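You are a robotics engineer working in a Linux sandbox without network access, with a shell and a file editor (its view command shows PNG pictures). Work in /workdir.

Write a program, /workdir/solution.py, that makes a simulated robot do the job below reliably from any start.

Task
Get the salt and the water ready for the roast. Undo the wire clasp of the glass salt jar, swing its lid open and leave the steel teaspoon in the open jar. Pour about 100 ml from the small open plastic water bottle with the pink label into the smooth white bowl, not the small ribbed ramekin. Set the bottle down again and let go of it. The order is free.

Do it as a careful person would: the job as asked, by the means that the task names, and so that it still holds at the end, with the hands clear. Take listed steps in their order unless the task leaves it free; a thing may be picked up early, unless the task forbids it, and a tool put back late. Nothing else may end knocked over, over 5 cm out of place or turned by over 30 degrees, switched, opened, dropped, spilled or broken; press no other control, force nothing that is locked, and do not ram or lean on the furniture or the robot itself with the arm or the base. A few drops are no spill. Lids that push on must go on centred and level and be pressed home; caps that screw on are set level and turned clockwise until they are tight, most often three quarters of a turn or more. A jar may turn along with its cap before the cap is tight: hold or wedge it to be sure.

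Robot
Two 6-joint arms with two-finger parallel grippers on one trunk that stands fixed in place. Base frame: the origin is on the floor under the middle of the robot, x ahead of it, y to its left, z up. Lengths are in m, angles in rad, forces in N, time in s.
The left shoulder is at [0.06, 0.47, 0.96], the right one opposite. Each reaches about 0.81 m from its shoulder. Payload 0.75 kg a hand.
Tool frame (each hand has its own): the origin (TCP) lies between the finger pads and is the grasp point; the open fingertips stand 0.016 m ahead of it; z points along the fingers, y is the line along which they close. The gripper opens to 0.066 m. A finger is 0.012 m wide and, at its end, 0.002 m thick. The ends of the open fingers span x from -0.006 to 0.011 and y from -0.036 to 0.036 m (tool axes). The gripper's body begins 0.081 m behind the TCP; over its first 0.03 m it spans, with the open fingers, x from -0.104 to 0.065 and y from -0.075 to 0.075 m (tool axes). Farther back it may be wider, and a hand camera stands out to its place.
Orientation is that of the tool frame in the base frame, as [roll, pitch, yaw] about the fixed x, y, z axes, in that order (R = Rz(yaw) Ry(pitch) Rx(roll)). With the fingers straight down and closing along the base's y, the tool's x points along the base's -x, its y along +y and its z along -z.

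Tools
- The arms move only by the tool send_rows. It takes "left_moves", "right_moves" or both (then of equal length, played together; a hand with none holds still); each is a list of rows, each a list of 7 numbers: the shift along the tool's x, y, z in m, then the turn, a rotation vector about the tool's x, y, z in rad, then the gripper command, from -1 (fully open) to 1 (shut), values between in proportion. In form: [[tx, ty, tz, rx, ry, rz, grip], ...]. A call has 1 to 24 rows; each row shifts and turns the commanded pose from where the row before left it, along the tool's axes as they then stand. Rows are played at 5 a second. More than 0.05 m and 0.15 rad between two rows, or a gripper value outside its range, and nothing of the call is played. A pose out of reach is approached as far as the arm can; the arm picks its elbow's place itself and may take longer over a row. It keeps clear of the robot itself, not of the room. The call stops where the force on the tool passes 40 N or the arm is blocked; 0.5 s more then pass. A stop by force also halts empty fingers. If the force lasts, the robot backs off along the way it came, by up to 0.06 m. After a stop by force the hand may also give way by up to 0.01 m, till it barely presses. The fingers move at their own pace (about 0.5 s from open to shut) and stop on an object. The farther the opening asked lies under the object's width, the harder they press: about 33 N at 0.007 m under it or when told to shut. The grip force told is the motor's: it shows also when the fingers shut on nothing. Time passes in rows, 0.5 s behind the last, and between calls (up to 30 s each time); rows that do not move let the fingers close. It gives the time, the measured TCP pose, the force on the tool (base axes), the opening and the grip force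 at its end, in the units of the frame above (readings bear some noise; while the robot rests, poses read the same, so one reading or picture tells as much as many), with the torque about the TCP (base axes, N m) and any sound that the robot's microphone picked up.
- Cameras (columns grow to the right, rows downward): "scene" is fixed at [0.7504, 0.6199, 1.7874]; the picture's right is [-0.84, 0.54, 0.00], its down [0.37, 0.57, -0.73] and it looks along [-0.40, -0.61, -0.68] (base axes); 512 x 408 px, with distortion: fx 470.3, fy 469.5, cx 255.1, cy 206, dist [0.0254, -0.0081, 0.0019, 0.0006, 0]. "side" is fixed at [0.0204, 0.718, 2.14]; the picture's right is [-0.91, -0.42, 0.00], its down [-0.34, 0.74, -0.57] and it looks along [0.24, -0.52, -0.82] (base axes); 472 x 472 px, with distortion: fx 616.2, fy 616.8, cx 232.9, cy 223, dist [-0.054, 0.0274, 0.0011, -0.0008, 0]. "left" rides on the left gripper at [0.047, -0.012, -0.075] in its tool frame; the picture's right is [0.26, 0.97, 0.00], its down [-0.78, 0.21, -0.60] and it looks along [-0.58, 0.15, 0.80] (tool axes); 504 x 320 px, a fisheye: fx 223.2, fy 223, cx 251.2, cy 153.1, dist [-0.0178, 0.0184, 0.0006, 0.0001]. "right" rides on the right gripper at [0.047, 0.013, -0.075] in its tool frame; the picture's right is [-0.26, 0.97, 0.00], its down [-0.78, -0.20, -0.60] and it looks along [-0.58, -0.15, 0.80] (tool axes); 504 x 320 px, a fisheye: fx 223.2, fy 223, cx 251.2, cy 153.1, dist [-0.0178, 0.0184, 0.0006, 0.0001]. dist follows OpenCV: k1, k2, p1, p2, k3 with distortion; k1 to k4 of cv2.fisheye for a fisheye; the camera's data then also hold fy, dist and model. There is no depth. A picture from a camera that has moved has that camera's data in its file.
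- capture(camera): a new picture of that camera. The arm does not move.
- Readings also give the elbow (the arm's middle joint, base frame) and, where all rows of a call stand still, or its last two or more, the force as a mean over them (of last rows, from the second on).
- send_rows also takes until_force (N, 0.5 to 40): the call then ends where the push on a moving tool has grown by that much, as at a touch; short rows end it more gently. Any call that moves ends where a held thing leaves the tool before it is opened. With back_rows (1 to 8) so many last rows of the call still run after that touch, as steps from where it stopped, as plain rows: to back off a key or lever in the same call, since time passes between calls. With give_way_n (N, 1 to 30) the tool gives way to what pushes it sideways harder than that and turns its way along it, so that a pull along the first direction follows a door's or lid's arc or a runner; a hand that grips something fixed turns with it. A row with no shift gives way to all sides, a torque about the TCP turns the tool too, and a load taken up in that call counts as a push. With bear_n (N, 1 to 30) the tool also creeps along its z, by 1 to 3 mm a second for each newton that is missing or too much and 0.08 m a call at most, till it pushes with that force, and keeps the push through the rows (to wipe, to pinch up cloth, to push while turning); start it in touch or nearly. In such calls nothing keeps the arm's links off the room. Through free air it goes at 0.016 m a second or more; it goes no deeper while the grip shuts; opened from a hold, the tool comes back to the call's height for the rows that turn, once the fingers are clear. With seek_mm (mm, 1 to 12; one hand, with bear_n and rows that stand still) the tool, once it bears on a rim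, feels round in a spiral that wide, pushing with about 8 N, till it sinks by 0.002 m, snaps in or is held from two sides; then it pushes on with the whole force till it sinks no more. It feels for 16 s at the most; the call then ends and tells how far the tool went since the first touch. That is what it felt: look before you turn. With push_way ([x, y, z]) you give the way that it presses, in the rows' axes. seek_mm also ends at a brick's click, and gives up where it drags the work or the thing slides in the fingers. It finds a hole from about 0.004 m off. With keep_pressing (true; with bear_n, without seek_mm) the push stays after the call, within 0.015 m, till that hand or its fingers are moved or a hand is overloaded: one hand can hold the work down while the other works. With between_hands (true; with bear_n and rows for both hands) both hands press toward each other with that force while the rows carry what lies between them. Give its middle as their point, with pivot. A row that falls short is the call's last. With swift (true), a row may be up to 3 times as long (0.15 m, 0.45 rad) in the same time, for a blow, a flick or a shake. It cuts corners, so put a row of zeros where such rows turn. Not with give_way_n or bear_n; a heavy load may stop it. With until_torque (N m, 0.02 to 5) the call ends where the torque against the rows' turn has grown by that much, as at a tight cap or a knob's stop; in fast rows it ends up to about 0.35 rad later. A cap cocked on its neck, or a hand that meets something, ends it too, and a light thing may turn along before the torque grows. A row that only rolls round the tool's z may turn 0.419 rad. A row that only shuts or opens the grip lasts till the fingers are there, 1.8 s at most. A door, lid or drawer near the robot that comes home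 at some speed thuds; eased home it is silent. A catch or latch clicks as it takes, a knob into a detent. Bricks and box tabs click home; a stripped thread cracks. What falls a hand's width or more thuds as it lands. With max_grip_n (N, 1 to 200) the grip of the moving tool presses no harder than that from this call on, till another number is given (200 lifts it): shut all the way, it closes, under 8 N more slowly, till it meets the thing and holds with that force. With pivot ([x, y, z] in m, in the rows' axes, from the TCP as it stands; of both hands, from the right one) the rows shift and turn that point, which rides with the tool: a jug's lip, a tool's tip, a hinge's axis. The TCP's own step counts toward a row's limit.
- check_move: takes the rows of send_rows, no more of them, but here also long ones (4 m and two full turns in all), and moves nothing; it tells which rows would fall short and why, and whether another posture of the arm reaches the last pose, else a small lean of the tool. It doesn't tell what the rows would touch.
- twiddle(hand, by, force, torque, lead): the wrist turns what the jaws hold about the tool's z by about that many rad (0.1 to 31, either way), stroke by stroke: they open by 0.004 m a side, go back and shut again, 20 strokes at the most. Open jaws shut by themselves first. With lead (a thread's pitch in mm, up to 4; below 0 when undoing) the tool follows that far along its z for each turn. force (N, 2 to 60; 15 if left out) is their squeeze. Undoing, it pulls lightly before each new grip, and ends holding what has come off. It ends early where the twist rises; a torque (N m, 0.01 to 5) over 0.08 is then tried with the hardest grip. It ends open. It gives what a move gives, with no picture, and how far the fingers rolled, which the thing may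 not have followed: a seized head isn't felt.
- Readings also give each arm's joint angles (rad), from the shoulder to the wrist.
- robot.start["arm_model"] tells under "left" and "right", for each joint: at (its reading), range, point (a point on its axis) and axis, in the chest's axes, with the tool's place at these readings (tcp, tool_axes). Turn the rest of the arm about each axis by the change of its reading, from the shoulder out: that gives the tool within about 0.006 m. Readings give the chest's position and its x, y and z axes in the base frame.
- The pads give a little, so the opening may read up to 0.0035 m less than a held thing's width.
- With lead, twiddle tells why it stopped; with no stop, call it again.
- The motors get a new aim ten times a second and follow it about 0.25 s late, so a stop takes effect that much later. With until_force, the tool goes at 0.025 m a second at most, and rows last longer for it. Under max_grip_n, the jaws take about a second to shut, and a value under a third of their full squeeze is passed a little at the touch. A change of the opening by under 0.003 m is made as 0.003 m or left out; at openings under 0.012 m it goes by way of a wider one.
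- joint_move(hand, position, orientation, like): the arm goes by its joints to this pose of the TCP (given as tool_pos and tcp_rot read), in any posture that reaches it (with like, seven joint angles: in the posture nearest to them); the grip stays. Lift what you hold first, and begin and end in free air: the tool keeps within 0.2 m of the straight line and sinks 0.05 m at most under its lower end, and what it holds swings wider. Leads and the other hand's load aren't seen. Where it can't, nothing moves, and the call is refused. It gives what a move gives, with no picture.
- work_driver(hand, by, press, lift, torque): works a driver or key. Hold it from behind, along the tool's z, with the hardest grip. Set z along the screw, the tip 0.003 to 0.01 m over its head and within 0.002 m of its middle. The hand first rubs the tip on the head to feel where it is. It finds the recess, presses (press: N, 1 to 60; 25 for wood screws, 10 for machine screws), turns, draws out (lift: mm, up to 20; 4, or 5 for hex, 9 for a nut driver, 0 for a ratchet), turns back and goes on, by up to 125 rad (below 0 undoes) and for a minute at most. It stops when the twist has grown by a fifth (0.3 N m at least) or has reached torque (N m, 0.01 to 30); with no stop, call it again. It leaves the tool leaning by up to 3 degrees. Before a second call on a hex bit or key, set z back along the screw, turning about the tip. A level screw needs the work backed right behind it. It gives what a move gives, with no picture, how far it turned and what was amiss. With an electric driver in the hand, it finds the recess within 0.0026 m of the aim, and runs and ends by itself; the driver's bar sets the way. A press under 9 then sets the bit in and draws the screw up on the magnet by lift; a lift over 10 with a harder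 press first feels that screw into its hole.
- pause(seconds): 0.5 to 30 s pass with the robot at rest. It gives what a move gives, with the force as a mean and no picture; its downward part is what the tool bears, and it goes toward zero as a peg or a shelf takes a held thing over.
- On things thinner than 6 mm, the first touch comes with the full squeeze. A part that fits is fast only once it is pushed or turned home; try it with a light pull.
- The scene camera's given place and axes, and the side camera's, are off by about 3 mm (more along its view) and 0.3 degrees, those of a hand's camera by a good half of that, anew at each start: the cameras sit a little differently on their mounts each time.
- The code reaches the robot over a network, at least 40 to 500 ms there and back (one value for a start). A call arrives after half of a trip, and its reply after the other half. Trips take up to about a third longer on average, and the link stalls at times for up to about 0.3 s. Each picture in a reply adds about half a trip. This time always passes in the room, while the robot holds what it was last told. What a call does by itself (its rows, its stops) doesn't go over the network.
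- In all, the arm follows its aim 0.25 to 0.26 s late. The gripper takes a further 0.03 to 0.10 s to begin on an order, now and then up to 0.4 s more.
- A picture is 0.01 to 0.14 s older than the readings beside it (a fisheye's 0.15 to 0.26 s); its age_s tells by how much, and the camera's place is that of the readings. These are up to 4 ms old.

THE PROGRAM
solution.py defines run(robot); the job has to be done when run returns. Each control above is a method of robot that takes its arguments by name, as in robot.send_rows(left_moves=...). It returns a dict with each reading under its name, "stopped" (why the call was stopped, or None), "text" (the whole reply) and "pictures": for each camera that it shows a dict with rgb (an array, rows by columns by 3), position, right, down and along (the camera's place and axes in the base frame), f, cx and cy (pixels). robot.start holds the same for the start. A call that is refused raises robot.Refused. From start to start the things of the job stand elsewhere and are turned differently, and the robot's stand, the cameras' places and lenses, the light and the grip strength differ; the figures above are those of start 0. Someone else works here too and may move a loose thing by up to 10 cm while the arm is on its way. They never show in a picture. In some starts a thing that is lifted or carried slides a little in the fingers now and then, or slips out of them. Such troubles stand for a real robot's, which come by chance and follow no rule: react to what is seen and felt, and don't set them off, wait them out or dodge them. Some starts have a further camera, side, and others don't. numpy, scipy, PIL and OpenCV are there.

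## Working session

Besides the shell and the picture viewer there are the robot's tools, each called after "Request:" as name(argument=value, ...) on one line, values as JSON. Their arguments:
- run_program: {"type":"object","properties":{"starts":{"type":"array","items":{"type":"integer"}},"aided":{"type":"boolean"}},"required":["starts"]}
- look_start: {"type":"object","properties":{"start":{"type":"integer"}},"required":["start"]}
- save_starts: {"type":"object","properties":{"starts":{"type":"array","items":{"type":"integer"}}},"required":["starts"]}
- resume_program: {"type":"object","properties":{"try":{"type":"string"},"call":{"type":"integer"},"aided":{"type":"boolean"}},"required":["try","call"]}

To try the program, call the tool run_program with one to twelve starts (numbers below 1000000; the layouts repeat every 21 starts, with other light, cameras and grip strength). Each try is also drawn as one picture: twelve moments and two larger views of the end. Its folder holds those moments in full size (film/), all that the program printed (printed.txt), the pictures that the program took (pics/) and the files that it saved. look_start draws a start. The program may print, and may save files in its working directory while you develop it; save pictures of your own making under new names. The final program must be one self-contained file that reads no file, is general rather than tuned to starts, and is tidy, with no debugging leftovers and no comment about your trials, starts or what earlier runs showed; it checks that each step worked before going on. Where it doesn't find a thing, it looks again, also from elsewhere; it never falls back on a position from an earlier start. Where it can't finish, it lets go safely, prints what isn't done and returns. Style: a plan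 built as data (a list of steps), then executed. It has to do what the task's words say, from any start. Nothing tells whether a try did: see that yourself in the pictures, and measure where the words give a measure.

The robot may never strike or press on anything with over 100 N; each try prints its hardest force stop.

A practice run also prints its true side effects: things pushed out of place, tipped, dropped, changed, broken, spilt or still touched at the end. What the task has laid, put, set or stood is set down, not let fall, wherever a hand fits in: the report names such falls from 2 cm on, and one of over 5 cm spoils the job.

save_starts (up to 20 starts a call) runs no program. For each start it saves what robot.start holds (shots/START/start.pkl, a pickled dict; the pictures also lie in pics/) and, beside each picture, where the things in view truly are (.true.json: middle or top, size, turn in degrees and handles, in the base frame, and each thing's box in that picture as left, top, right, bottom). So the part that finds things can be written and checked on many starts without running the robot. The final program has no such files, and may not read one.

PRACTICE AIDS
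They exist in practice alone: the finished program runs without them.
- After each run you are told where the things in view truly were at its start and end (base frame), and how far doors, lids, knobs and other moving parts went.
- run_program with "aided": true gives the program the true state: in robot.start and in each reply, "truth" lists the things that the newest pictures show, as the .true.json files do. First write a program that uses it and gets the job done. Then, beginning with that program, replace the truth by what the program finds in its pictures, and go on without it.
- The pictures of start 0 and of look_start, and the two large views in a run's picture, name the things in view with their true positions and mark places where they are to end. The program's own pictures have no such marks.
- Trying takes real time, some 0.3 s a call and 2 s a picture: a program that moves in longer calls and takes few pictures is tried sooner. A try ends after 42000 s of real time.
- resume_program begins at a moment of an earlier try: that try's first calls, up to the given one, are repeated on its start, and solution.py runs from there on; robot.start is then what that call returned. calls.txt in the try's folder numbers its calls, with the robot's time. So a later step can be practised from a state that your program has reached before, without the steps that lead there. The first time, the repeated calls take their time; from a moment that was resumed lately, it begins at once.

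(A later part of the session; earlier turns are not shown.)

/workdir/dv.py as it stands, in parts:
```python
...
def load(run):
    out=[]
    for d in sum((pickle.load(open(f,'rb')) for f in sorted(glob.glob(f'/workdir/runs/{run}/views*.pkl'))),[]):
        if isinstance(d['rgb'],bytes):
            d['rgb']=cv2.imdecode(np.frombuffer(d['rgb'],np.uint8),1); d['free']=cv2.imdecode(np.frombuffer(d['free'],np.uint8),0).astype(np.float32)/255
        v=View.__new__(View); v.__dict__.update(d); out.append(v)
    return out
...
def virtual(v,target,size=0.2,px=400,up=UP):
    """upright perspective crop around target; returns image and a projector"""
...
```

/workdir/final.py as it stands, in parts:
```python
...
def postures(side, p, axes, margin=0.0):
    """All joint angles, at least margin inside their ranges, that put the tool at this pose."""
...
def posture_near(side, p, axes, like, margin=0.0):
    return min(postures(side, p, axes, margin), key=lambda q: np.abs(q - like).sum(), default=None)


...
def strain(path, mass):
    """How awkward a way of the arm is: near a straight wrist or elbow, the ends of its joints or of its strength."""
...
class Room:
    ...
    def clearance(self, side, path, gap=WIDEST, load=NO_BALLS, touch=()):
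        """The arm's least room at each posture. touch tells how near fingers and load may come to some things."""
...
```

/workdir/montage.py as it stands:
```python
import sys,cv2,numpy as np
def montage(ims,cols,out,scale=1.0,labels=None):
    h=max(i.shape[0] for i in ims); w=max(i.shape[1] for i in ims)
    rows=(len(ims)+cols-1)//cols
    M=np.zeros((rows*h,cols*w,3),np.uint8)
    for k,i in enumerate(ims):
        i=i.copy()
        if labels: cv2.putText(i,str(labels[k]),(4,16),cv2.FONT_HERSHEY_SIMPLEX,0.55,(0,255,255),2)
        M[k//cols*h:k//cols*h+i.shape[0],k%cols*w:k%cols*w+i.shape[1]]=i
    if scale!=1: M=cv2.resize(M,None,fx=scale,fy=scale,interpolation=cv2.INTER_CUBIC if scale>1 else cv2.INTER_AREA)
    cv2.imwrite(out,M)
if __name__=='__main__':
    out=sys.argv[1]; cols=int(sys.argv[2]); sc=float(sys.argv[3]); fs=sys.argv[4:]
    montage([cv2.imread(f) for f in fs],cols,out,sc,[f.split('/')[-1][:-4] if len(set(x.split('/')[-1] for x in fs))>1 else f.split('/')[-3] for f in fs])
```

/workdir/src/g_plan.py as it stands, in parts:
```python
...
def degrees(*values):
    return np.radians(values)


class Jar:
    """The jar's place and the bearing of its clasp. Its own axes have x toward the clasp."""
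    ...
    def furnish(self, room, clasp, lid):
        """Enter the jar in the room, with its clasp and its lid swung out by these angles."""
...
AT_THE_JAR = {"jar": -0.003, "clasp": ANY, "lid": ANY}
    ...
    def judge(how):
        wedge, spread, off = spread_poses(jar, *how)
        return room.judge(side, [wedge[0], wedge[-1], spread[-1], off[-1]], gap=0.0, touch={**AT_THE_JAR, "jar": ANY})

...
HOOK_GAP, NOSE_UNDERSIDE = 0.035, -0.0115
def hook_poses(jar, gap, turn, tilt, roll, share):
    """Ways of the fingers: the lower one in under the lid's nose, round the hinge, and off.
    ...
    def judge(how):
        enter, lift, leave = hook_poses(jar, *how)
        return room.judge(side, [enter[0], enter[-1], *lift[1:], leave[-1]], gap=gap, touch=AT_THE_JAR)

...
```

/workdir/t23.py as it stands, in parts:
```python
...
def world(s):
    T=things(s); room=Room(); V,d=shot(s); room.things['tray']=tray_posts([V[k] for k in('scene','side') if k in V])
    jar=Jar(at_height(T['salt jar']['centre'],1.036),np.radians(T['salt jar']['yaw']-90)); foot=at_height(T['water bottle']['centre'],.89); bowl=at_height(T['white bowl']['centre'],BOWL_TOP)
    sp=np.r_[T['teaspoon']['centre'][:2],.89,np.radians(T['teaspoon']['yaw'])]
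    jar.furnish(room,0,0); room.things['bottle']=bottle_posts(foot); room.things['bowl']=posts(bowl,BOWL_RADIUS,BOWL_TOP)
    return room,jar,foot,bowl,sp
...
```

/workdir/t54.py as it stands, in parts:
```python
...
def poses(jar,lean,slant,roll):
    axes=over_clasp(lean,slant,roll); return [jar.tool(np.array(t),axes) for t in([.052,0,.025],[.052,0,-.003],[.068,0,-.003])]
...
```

```bash
cd /workdir; for r in runs/036_*; do echo -n "${r#runs/}: "; grep -E "leaning|TROUBLE|back off|wedged| clasp \[.* 0\.| gap | pinch |truth clasp" $r/notes.txt | grep -v "truth clasp \[[0-9][0-9][0-9]" | sed -E 's/^[0-9]+ v[0-9]+ t[0-9]+ //; s/leaning ([-0-9.]+) .*/lean \1/; s/back off.*/B/; s/TROUBLE the/T/; s/wedged (\S+) \[(\S+) \S+ (\S+)\].*/w \2 \3/; s/ *truth clasp \[(.*)\]/=\1/; s/clasp \[\S+ (\S+)\] (.*)/c \1 \2/; s/0\.00/./g' | cut -c1-30 | tr '\n' '|' | cut -c1-520; echo; done | grep -v '^$'; python3 t76.py 036 | grep -E "rows  rev1" | cut -c1-110
```

```text
036_start179: =0|c 1.676 0.246|w 0 .51|w .05 .17|=22.7|=53.6|c 55.3 0.334|=69.8|=90.5|c 144.7 0.307|pinch 2.864 [10 20 180] -0.031|gap 2.100|T left hand was stopped on its|pinch 2.040 [-10 0 0] -0.031|gap 5.300|B|lean 0.770|
036_start191: =0|c 0.5586 0.371|w .05 -.01|=20.8|=26.1|=39.6|=42.6|c 43.2 0.437|=66|=99.7|B|c 147.5 0.322|pinch 1.510 [-30 -10 180] 0.01|gap 4.700|pinch 1.536 [30 0 0] -0.031|T spoon is no longer where it |T spoon is not to be seen|T spoon is not to be seen|pinch 1.556 [30 0 0] -0.031|gap 6.500|B|lean 0.544|
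036_start192: =0|c -0.1862 0.447|c -0.1862 0.357|w -.18 .37|w -.13 -.04|=15.4|=44.1|c 44.88 0.388|=63|=76.7|B|c 128.9 0.467|pinch 0.159 [20 0 0] -0.031|gap 6.800|B|lean 0.322|
036_start193: =0|c -0.3724 0.348|w -.09 .09|=21.5|=25.2|=58.9|c 57.91 0.442|=68.6|=83.6|=97.1|=98.4|B|c 100.2 0.425|B|pinch 0.241 [-20 0 0] -0.031|gap 6.800|pinch 0.551 [10 0 0] -0.031|gap 6.600|B|lean 0.570|
036_start200: =0|c 1.304 0.303|w -.11 -.21|=20.7|=41.3|=52.4|c 53.44 0.432|=69.3|=88.7|c 137.6 0.393|pinch 2.879 [10 20 180] -0.031|T spoon is no longer where it |pinch 3.912 [-10 20 0] -0.031|gap 1.500|B|lean 0.421|
036_start206: =0|c -0.5586 0.383|w -.11 -.2|=41|=49.5|c 49.16 0.365|=64.9|=91.1|B|c 142.1 0.524|pinch 1.650 [10 10 0] -0.031|gap 6.800|B|lean 0.716|
036_start229: =0|c -0.3724 0.417|w -.14 .42|w -.13 .64|w -.07 .9|w -.18 .67|c 0.3724 0.440|T clasp is still shut|c 0 0.392|w -.1 0|=25.6|c 25.51 0.607|Tre is no free way to reach th|c 25.32 0.606|Tre is no free way to reach th|c 25.88 0.599|Tre is no free way to reach th|c 24.95 0.608|Tre is no free way to reach th|
036_start250: =0|c -1.304 0.327|w -.02 -.09|=27.6|c 25.14 0.477|Tre is no free way to reach th|c 24.58 0.481|Tre is no free way to reach th|c 24.21 0.479|Tre is no free way to reach th|c 24.95 0.486|Tre is no free way to reach th|
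036_start271: =0|c -1.304 0.349|w -.31 .25|=24.7|c 24.39 0.478|Tre is no free way to reach th|c 23.46 0.536|Tre is no free way to reach th|c 24.21 0.475|Tre is no free way to reach th|c 23.09 0.550|Tre is no free way to reach th|
036_start292: =0|c 0.5586 0.377|w -.16 .54|w -.03 .51|w -.19 .5|w -.08 .51|c -0.1862 0.411|T clasp is still shut|c -0.7448 0.390|w -.06 -.04|c 0 0.418|T clasp is still shut|c -0.1862 0.396|w -.01 .12|c 0 0.424|T clasp is still shut|c 0.5586 0.421|w -.09 .51|w -.17 .52|w -.14 .69|w -.19 .67|c 0 0.424|T clasp is still shut|c 0.1862 0.428|w -.09 -.23|c 0 0.431|T clasp is still shut|c 0.5586 0.408|w -.04 .2|c 1.49 0.402|T clasp is still shut|c 2.048 0.422|w .01 -.29|=23.7|c 25.51 0.521|Tre is no free way to reach th|c 26.63 0.525|Tr
j0 after rows  rev1:  n 74  -0.0 sd 1.8 | n 20  -0.2 sd 2.3 | n 28  -0.0 sd 1.6 |                   |
j1 after rows  rev1:  n 44   1.0 sd 2.8 | n 36   1.4 sd 6.0 | n 29   3.5 sd 6.8 | n 25   5.2 sd 6.0 | slope [ 
j2 after rows  rev1:  n 38  -1.5 sd 5.7 | n 70  -3.0 sd 6.7 | n 35  -1.0 sd 8.4 | n 64  -0.3 sd 9.3 |
j3 after rows  rev1:  n 68  -0.0 sd 3.9 | n 57  -1.8 sd 5.5 | n 26   0.7 sd 4.7 | n 24   0.5 sd 5.6 |
j4 after rows  rev1:  n 57  -1.4 sd 4.4 | n 79  -4.2 sd 5.3 | n 27  -1.4 sd 6.1 | n 54  -1.3 sd 7.1 |
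```

```bash
cd /workdir && for s in 179 191 200; do echo == $s; sed -n '/STEP leave/,$p' runs/036_start$s/notes.txt | grep -v -E "touch down|leaning|locate jar|^.* lid |STEP" | cut -c1-150 | head -$((s==191?46:19)); done
```

```text
== 179
236 v53 t262 spoon plan left None None
270 v63 t309 locate spoon [0.3643 -0.0197 0.8912 3.507] 0.320
270 v63 t309 pinch 2.864 [10 20 180] -0.031
273 v64 t319 spoon at hand [0.3653 -0.0207 0.8897 3.497] 0.323 [0.001 -0.001 -0.0015 -0.01]
286 v64 t335 down [0.0009 -0.002 0.004] (7.100 -4.600 21.200)
287 v64 t337    truth spoon [0.362 -0.026 0.897 -164 13]
287 v64 t337 narrow [0.0015 -0.0022 0.0019] (7.800 -3.400 21.000) 12.600
288 v64 t339    truth spoon [0.364 -0.028 0.899 -168 41]
288 v64 t339 gap 2.100
289 v64 t342    truth spoon [0.374 0.041 0.898 176 176]
289 v64 t342    STOP stopped in row 9 (left hand): the held thing left the tool; the comman ([-0.845 0.66 0.942 -0.326 1.306 -1.159] [-2 2.4 -1.1 -0.1
289 v64 t342 TROUBLE the left hand was stopped on its way: stopped in row 9 (left hand): the held thing left the tool; the commanded pose is now the m
291 v64 t345 spoon plan left None None
324 v74 t390 locate spoon [0.3408 -0.0215 0.885 3.539] 0.073
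336 v80 t404 locate spoon [0.3475 -0.0137 0.8845 1.577] 0.187
379 v94 t446 locate spoon [0.3723 0.0435 0.8918 2.986] 0.248
379 v94 t446 pinch 2.040 [-10 0 0] -0.031
384 v95 t458 spoon at hand [0.3768 0.0418 0.8838 3.038] 0.380 [0.0045 -0.0018 -0.008 0.0525]
394 v95 t471 down [-0.0003 -0.0001 0.0072] (2.800 -8.000 24.100)
== 191
245 v53 t311 spoon plan left left [0.38 0.37 0.89 1.571]
264 v57 t349 locate spoon [0.378 -0.0825 0.891 1.633] 0.346
264 v57 t349 pinch 1.510 [-30 -10 180] 0.012
271 v58 t358 spoon at hand [0.3775 -0.0835 0.8905 1.608] 0.389 [-0.0005 -0.001 -0.0005 -0.025]
285 v58 t377 down [-0.0003 -0.0027 0.0004] (4.700 -5.100 15.200)
286 v58 t379 narrow [-0.0002 -0.0037 -0.0008] (2.900 -3.000 15.200) 12.700
287 v58 t381    truth spoon [0.373 -0.084 0.897 93 6]
287 v58 t381 gap 4.700
288 v58 t384    truth spoon [0.373 -0.083 0.954 93 6]
289 v58 t385    truth spoon [0.333 -0.011 0.999 92 6]
290 v58 t386    truth spoon [0.282 0.074 1.013 92 6]
292 v58 t389    truth spoon [0.369 0.233 0.978 92 8]
293 v58 t390    truth spoon [0.377 0.374 0.96 90 6]
295 v58 t394    truth spoon [0.376 0.375 0.906 91 6]
296 v58 t395    truth spoon [0.377 0.373 0.898 91 6]
297 v58 t398    truth spoon [0.378 0.373 0.897 91 0]
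331 v68 t434 locate spoon [0.3813 0.3748 0.8912 1.601] 0.339
331 v68 t434 pinch 1.536 [30 0 0] -0.031
334 v68 t449    truth spoon [0.333 0.33 0.897 95 10]
335 v68 t450    truth spoon [0.333 0.33 0.897 95 13]
337 v69 t451 spoon at hand [0.3718 0.3768 0.89 1.713] 0.080 [-0.0095 0.002 -0.0012 0.1125]
337 v69 t451 TROUBLE the spoon is no longer where it was seen
339 v69 t454 spoon plan left None None
374 v79 t504 locate spoon [0.3523 0.3675 0.8867 1.421] 0.138
389 v85 t524 locate spoon [0.34 0.2813 0.8895 1.748] 0.147
432 v99 t572 locate spoon [0.3463 0.4225 0.8815 4.599] 0.198
472 v113 t616 locate spoon [0.6688 0.4738 0.8888 6.38] 0.131
474 v115 t616 TROUBLE the spoon is not to be seen
476 v115 t625 spoon plan left None None
507 v125 t667 locate spoon [0.6913 0.5178 0.8878 -0.0675] 0.143
519 v131 t682 locate spoon [0.658 0.4758 0.8902 3.143] 0.130
562 v145 t731 locate spoon [0.679 0.5203 0.8872 2.924] 0.168
604 v159 t778 locate spoon [0.3425 0.4338 0.8928 4.681] 0.184
606 v161 t778 TROUBLE the spoon is not to be seen
608 v161 t788 spoon plan left None None
642 v171 t838 locate spoon [0.3428 0.4268 0.888 4.521] 0.196
657 v177 t859 locate spoon [0.3363 0.3318 0.8885 1.707] 0.289
657 v177 t859 pinch 1.556 [30 0 0] -0.031
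664 v178 t877 spoon at hand [0.3358 0.333 0.8918 1.687] 0.355 [-0.0005 0.0012 0.0033 -0.02]
677 v178 t895 down [0.0007 0.0004 -0.0029] (7.800 -8.200 19.300)
678 v178 t897 narrow [-0.0008 -0.0001 -0.0027] (-11.600 8.700 7.900) 13.300
679 v178 t899 gap 6.500
680 v178 t902    truth spoon [0.333 0.332 0.959 94 13]
681 v178 t903    truth spoon [0.333 0.329 0.96 93 13]
682 v178 t904    truth spoon [0.381 0.162 1.081 71 61]
683 v178 t905    truth spoon [0.382 0.16 1.084 70 61]
== 200
227 v53 t250 spoon plan left None None
261 v63 t300 locate spoon [0.3658 -0.0182 0.8918 3.509] 0.320
261 v63 t300 pinch 2.879 [10 20 180] -0.031
262 v63 t310    truth spoon [0.439 -0.027 0.897 -160 4]
264 v64 t311 spoon at hand [0.3738 -0.0107 0.891 3.662] 0.093 [0.008 0.0075 -0.0007 0.1525]
264 v64 t311 TROUBLE the spoon is no longer where it was seen
266 v64 t314 spoon plan left None None
300 v74 t361 locate spoon [0.3908 -0.0407 0.8985 3.449] 0.166
316 v80 t378 locate spoon [0.4418 -0.0247 0.8925 3.509] 0.311
316 v80 t378 pinch 3.912 [-10 20 0] -0.031
330 v81 t398 spoon at hand [0.4433 -0.0247 0.8935 3.504] 0.382 [0.0015 0 0.001 -0.005]
341 v81 t412 down [-0.0002 -0.0012 0.0017] (13.100 -17.100 15.900)
342 v81 t414 narrow [-0.0005 -0.0008 -0.0001] (14.800 -17.900 9.600) 12.900
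343 v81 t416    truth spoon [0.439 -0.025 0.9 -171 65]
343 v81 t416 gap 1.500
344 v81 t418    truth spoon [0.438 -0.024 0.96 -171 66]
345 v81 t420    truth spoon [0.389 0.036 1.007 -171 67]
347 v81 t422    truth spoon [0.308 -0.063 1.096 173 57]
349 v82 t423 jar before spoon ([0.4087 -0.1301 1.04] 0.476) [0.4093 -0.1304 1.039]
```

```bash
cd /workdir && cat > t80.py <<'EOF'
from t23 import *
room,jar0,foot,bowl,sp=world(19)
for dy in(6,0,-6):
  jar=Jar(jar0.place,jar0.yaw+np.radians(dy)); jar.furnish(room,.45,0)
  for side in('left','right'):
    res=[]
    for turn in range(-150,151,10):
      for tilt in(35,45,55,65,75,85):
        for roll in(-90,90):
          for share in(1,.75,.5,.25,0,-.25):
            enter,lift,leave=hook_poses(jar,HOOK_GAP,*np.radians([turn,tilt,roll]),share)
            c,p=room.judge(side,[enter[0],enter[-1],*lift[1:],leave[-1]],gap=HOOK_GAP,touch=AT_THE_JAR)
            if p: res.append((abs(turn),round(c,1),turn,tilt,roll,share,round(min(q[2] for q in p),2)))
    seen={}
    for r in sorted(res): seen.setdefault(r[2:4],r)
    print(dy,side,len(res),' '.join('(%.1f t%d ti%d r%d s%.2f e%.2f)'%r[1:] for r in list(seen.values())[:9]),flush=True)
EOF
python3 t80.py 2>&1 | cut -c1-420 | head
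```

```text
6 left 0 
6 right 0 
0 left 0 
0 right 0 
-6 left 0 
-6 right 0 
```

```bash
cd /workdir && cat > t81.py <<'EOF'
from t23 import *
import collections
room,jar0,foot,bowl,sp=world(19); print(jar0.place,np.degrees(jar0.yaw))
def why(side,poses,**hand):
    best=(0,'reach0')
    for q in postures(side,*poses[0]):
        path=[q]
        for k,pose in enumerate(poses[1:]):
            q=posture_near(side,*pose,path[-1])
            if q is None or np.abs(q-path[-1]).max()>1.2: best=max(best,(1,'reach%d'%(k+1))); break
            path.append(q)
        else:
            Q=np.array(path)
            if strain(path,0)==np.inf: best=max(best,(2,'strain e%.2f w%.2f'%(Q[:,2].min(),np.abs(Q[:,4]).min()))); continue
            c=room.clearance(side,path,**hand); best=max(best,(3+c.min(),'clear %.3f at %d e%.2f'%(c.min(),c.argmin(),Q[:,2].min())))
    return best
if __name__=='__main__':
  for dy in(0,-12):
    jar=Jar(jar0.place,jar0.yaw+np.radians(dy)); jar.furnish(room,.45,0)
    for turn in(-90,-100,-110,-120,-130):
        out=[]
        for tilt in(45,55,65,75):
            r=[]
            for roll in(-90,90):
                for share in(1,.75,.5,.25,0):
                    enter,lift,leave=hook_poses(jar,HOOK_GAP,*np.radians([turn,tilt,roll]),share)
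                    r.append(why('right',[enter[0],enter[-1],*lift[1:],leave[-1]],gap=HOOK_GAP,touch=AT_THE_JAR))
            out.append('%-26s'%max(r)[1])
        print(dy,turn,'|'.join(out))
EOF
python3 t81.py 2>&1 | cut -c1-150 | head -20; sed -n 1,99p src/e_find.py | grep -n -E "GRID|SPOON_ROWS|CELL" | head -8 | cut -c1-200; grep -n "def spoon_kernels" -A16 src/e_find.py | cut -d- -f2-;  grep -n "def best_cell" -A8 src/e_find.py | cut -d- -f2-
```

```text
[ 0.606 -0.093  1.036] -4.0
0 -90 reach0                    |reach0                    |reach0                    |reach0                    
0 -100 reach0                    |reach0                    |reach1                    |strain e0.35 w0.90        
0 -110 reach0                    |reach1                    |clear 0.007 at 1 e0.51    |clear -0.007 at 1 e0.78   
0 -120 reach0                    |strain e0.42 w0.19        |clear -1.000 at 1 e0.82   |clear -1.000 at 1 e1.02   
0 -130 reach0                    |strain e0.60 w0.16        |strain e0.93 w0.15        |clear -1.000 at 0 e1.11   
-12 -90 reach0                    |reach0                    |clear 0.008 at 1 e0.42    |clear -0.005 at 1 e0.71   
-12 -100 reach0                    |strain e0.34 w0.08        |clear 0.006 at 1 e0.70    |clear -0.010 at 1 e0.91   
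-12 -110 reach0                    |clear 0.010 at 1 e0.51    |clear 0.006 at 1 e0.77    |clear -0.010 at 1 e1.08   
-12 -120 reach1                    |strain e0.38 w0.68        |strain e1.02 w0.06        |strain e1.18 w0.14        
-12 -130 reach1                    |clear -1.000 at 0 e0.78   |strain e1.05 w0.11        |strain e1.22 w0.08        
3:CELL = 0.002
4:GRID = np.stack(np.meshgrid(np.arange(0.2, 0.86, CELL), np.arange(-0.5, 0.52, CELL), indexing="ij"), -1)
5:SPOON_ROWS = 240  # of the grid: the spoon is sought in front of the row of dishes
19:    u = view.project(np.dstack([GRID, np.full(GRID.shape[:2], z)])).astype(np.float32)
25:    span = np.arange(-int(radius / CELL) - 4, int(radius / CELL) + 5) * CELL
64:    return blur(pink * seen, 0.014 / CELL) - 2 * around, seen
69:        values = np.where(np.linalg.norm(GRID - near[:2], axis=-1) < within, values, -1.0)
71:    return GRID[cell], values[cell]
86:def spoon_kernels(yaw):
    """Weights of parts of the spoon against what lies beside them."""
    span = np.arange(-46, 47) * CELL
    x, y = np.meshgrid(span, span, indexing="ij")
    along, across = x * np.cos(yaw) + y * np.sin(yaw), y * np.cos(yaw) - x * np.sin(yaw)
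    oval = np.hypot((along - 0.048) / 0.022, across / 0.0145)
    handle = (np.abs(along + 0.022) < 0.045) & (np.abs(across) < 0.005)
    parts = [(handle, (np.abs(np.abs(along) - 0.084) < 0.006) & (np.abs(across) < 0.005))]
    for aside in (across, -across):
        parts.append(((oval < 1.05) & (aside > 0.007), (np.abs(oval - 1.7) < 0.2) & (aside > 0.012)))
        parts.append((handle, (np.abs(along + 0.022) < 0.045) & (np.abs(aside - 0.014) < 0.004)))
    return [inside / inside.sum() - outside / outside.sum() for inside, outside in parts]


def find_spoon(views, near=None, within=0.15):
    """The spoon's pose, and how clearly it shows."""
    def edges(view):
67:def best_cell(values, near=None, within=0.15):
    if near is not None:
        values = np.where(np.linalg.norm(GRID - near[:2], axis=-1) < within, values, -1.0)
    cell = np.unravel_index(values.argmax(), values.shape)
    return GRID[cell], values[cell]


def pooled(views, votes):
    """The votes of all views. Each camera's map may lie a little off the others'."""
```

```bash
cd /workdir && cat > t82.py <<'EOF'
from dv import *
V=load('036_start191'); vs=V[76:81]; print([(v.name,v.tag.split()[-3:]) for v in vs])
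cv2.imwrite('m.png',np.hstack([virtual(v,np.array([.35,.35,.89]),.3,300)[0] for v in vs]))
EOF
python3 t82.py | cut -c1-400
```

```text
[('left', ['locate', 'views_of', 'look']), ('left', ['locate', 'views_of', 'look']), ('left', ['locate', 'views_of', 'look']), ('scene', ['take_spoon', 'locate', 'fixed_views']), ('side', ['take_spoon', 'locate', 'fixed_views'])]
```

View /workdir/m.png

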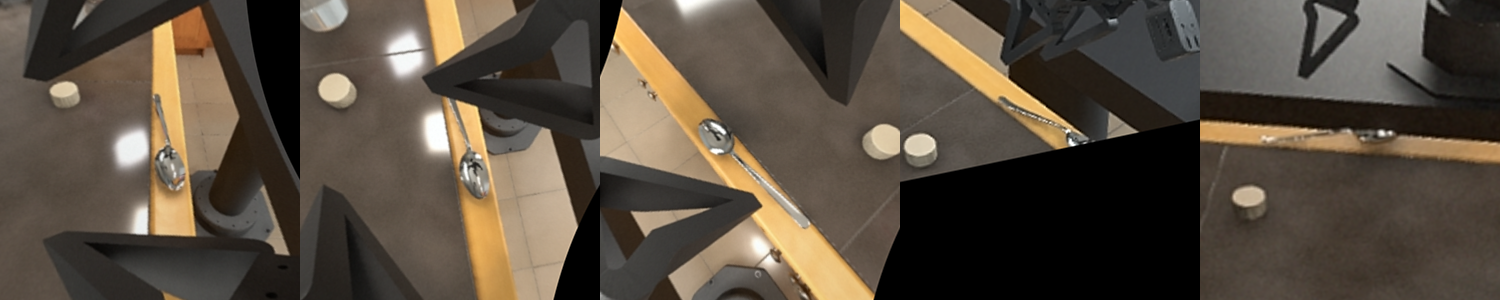

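```bash
cd /workdir; ls; wc -l src/*.py
```

```text
a.txt
b.txt
dv.py
e1.py
e10.py
e11.py
e12.py
e2.py
e3.py
e4.py
e5.py
e6.py
e7.py
e8.py
e9.py
ed.py
final.py
lay.py
lib0.py
m.png
mk.sh
montage.py
nt.sh
o1.txt
o2.txt
old
pairs.pkl
pics
recal.py
runs
sfm.py
shots
solution.py
src
start0
t1.py
t10.py
t11.py
t12.py
t13.py
t14.py
t15.py
t16.py
t17.py
t18.py
t19.py
t2.py
t20.py
t21.py
t22.py
t23.py
t24.py
t25.py
t26.py
t27.py
t28.py
t29.py
t3.py
t30.py
t31.py
t32.py
t33.py
t34.py
t35.py
t36.py
t37.py
t38.py
t39.py
t4.py
t40.py
t41.py
t42.py
t43.py
t44.py
t45.py
t46.py
t47.py
t48.py
t49.py
t5.py
t50.py
t51.py
t52.py
t53.py
t54.py
t55.py
t56.py
t57.py
t58.py
t59.py
t6.py
t60.py
t61.py
t62.py
t63.py
t64.py
t65.py
t66.py
t67.py
t68.py
t69.py
t7.py
t70.py
t71.py
t72.py
t73.py
t74.py
t75.py
t76.py
t77.py
t78.py
t79.py
t8.py
t80.py
t81.py
t82.py
tidy.py
tools_list.py
v
x1.py
x2.py
x3.py
x4.py
x5.py
zoom.py
   205 src/a_geom.py
   207 src/b_arm.py
   109 src/c_calib.py
   174 src/d_room.py
    71 src/dev.py
   164 src/e_find.py
   324 src/f_fit.py
   309 src/g_plan.py
   204 src/h_job.py
   256 src/i_water.py
   171 src/j_jar.py
   165 src/k_spoon.py
    50 src/l_run.py
  2409 total
```

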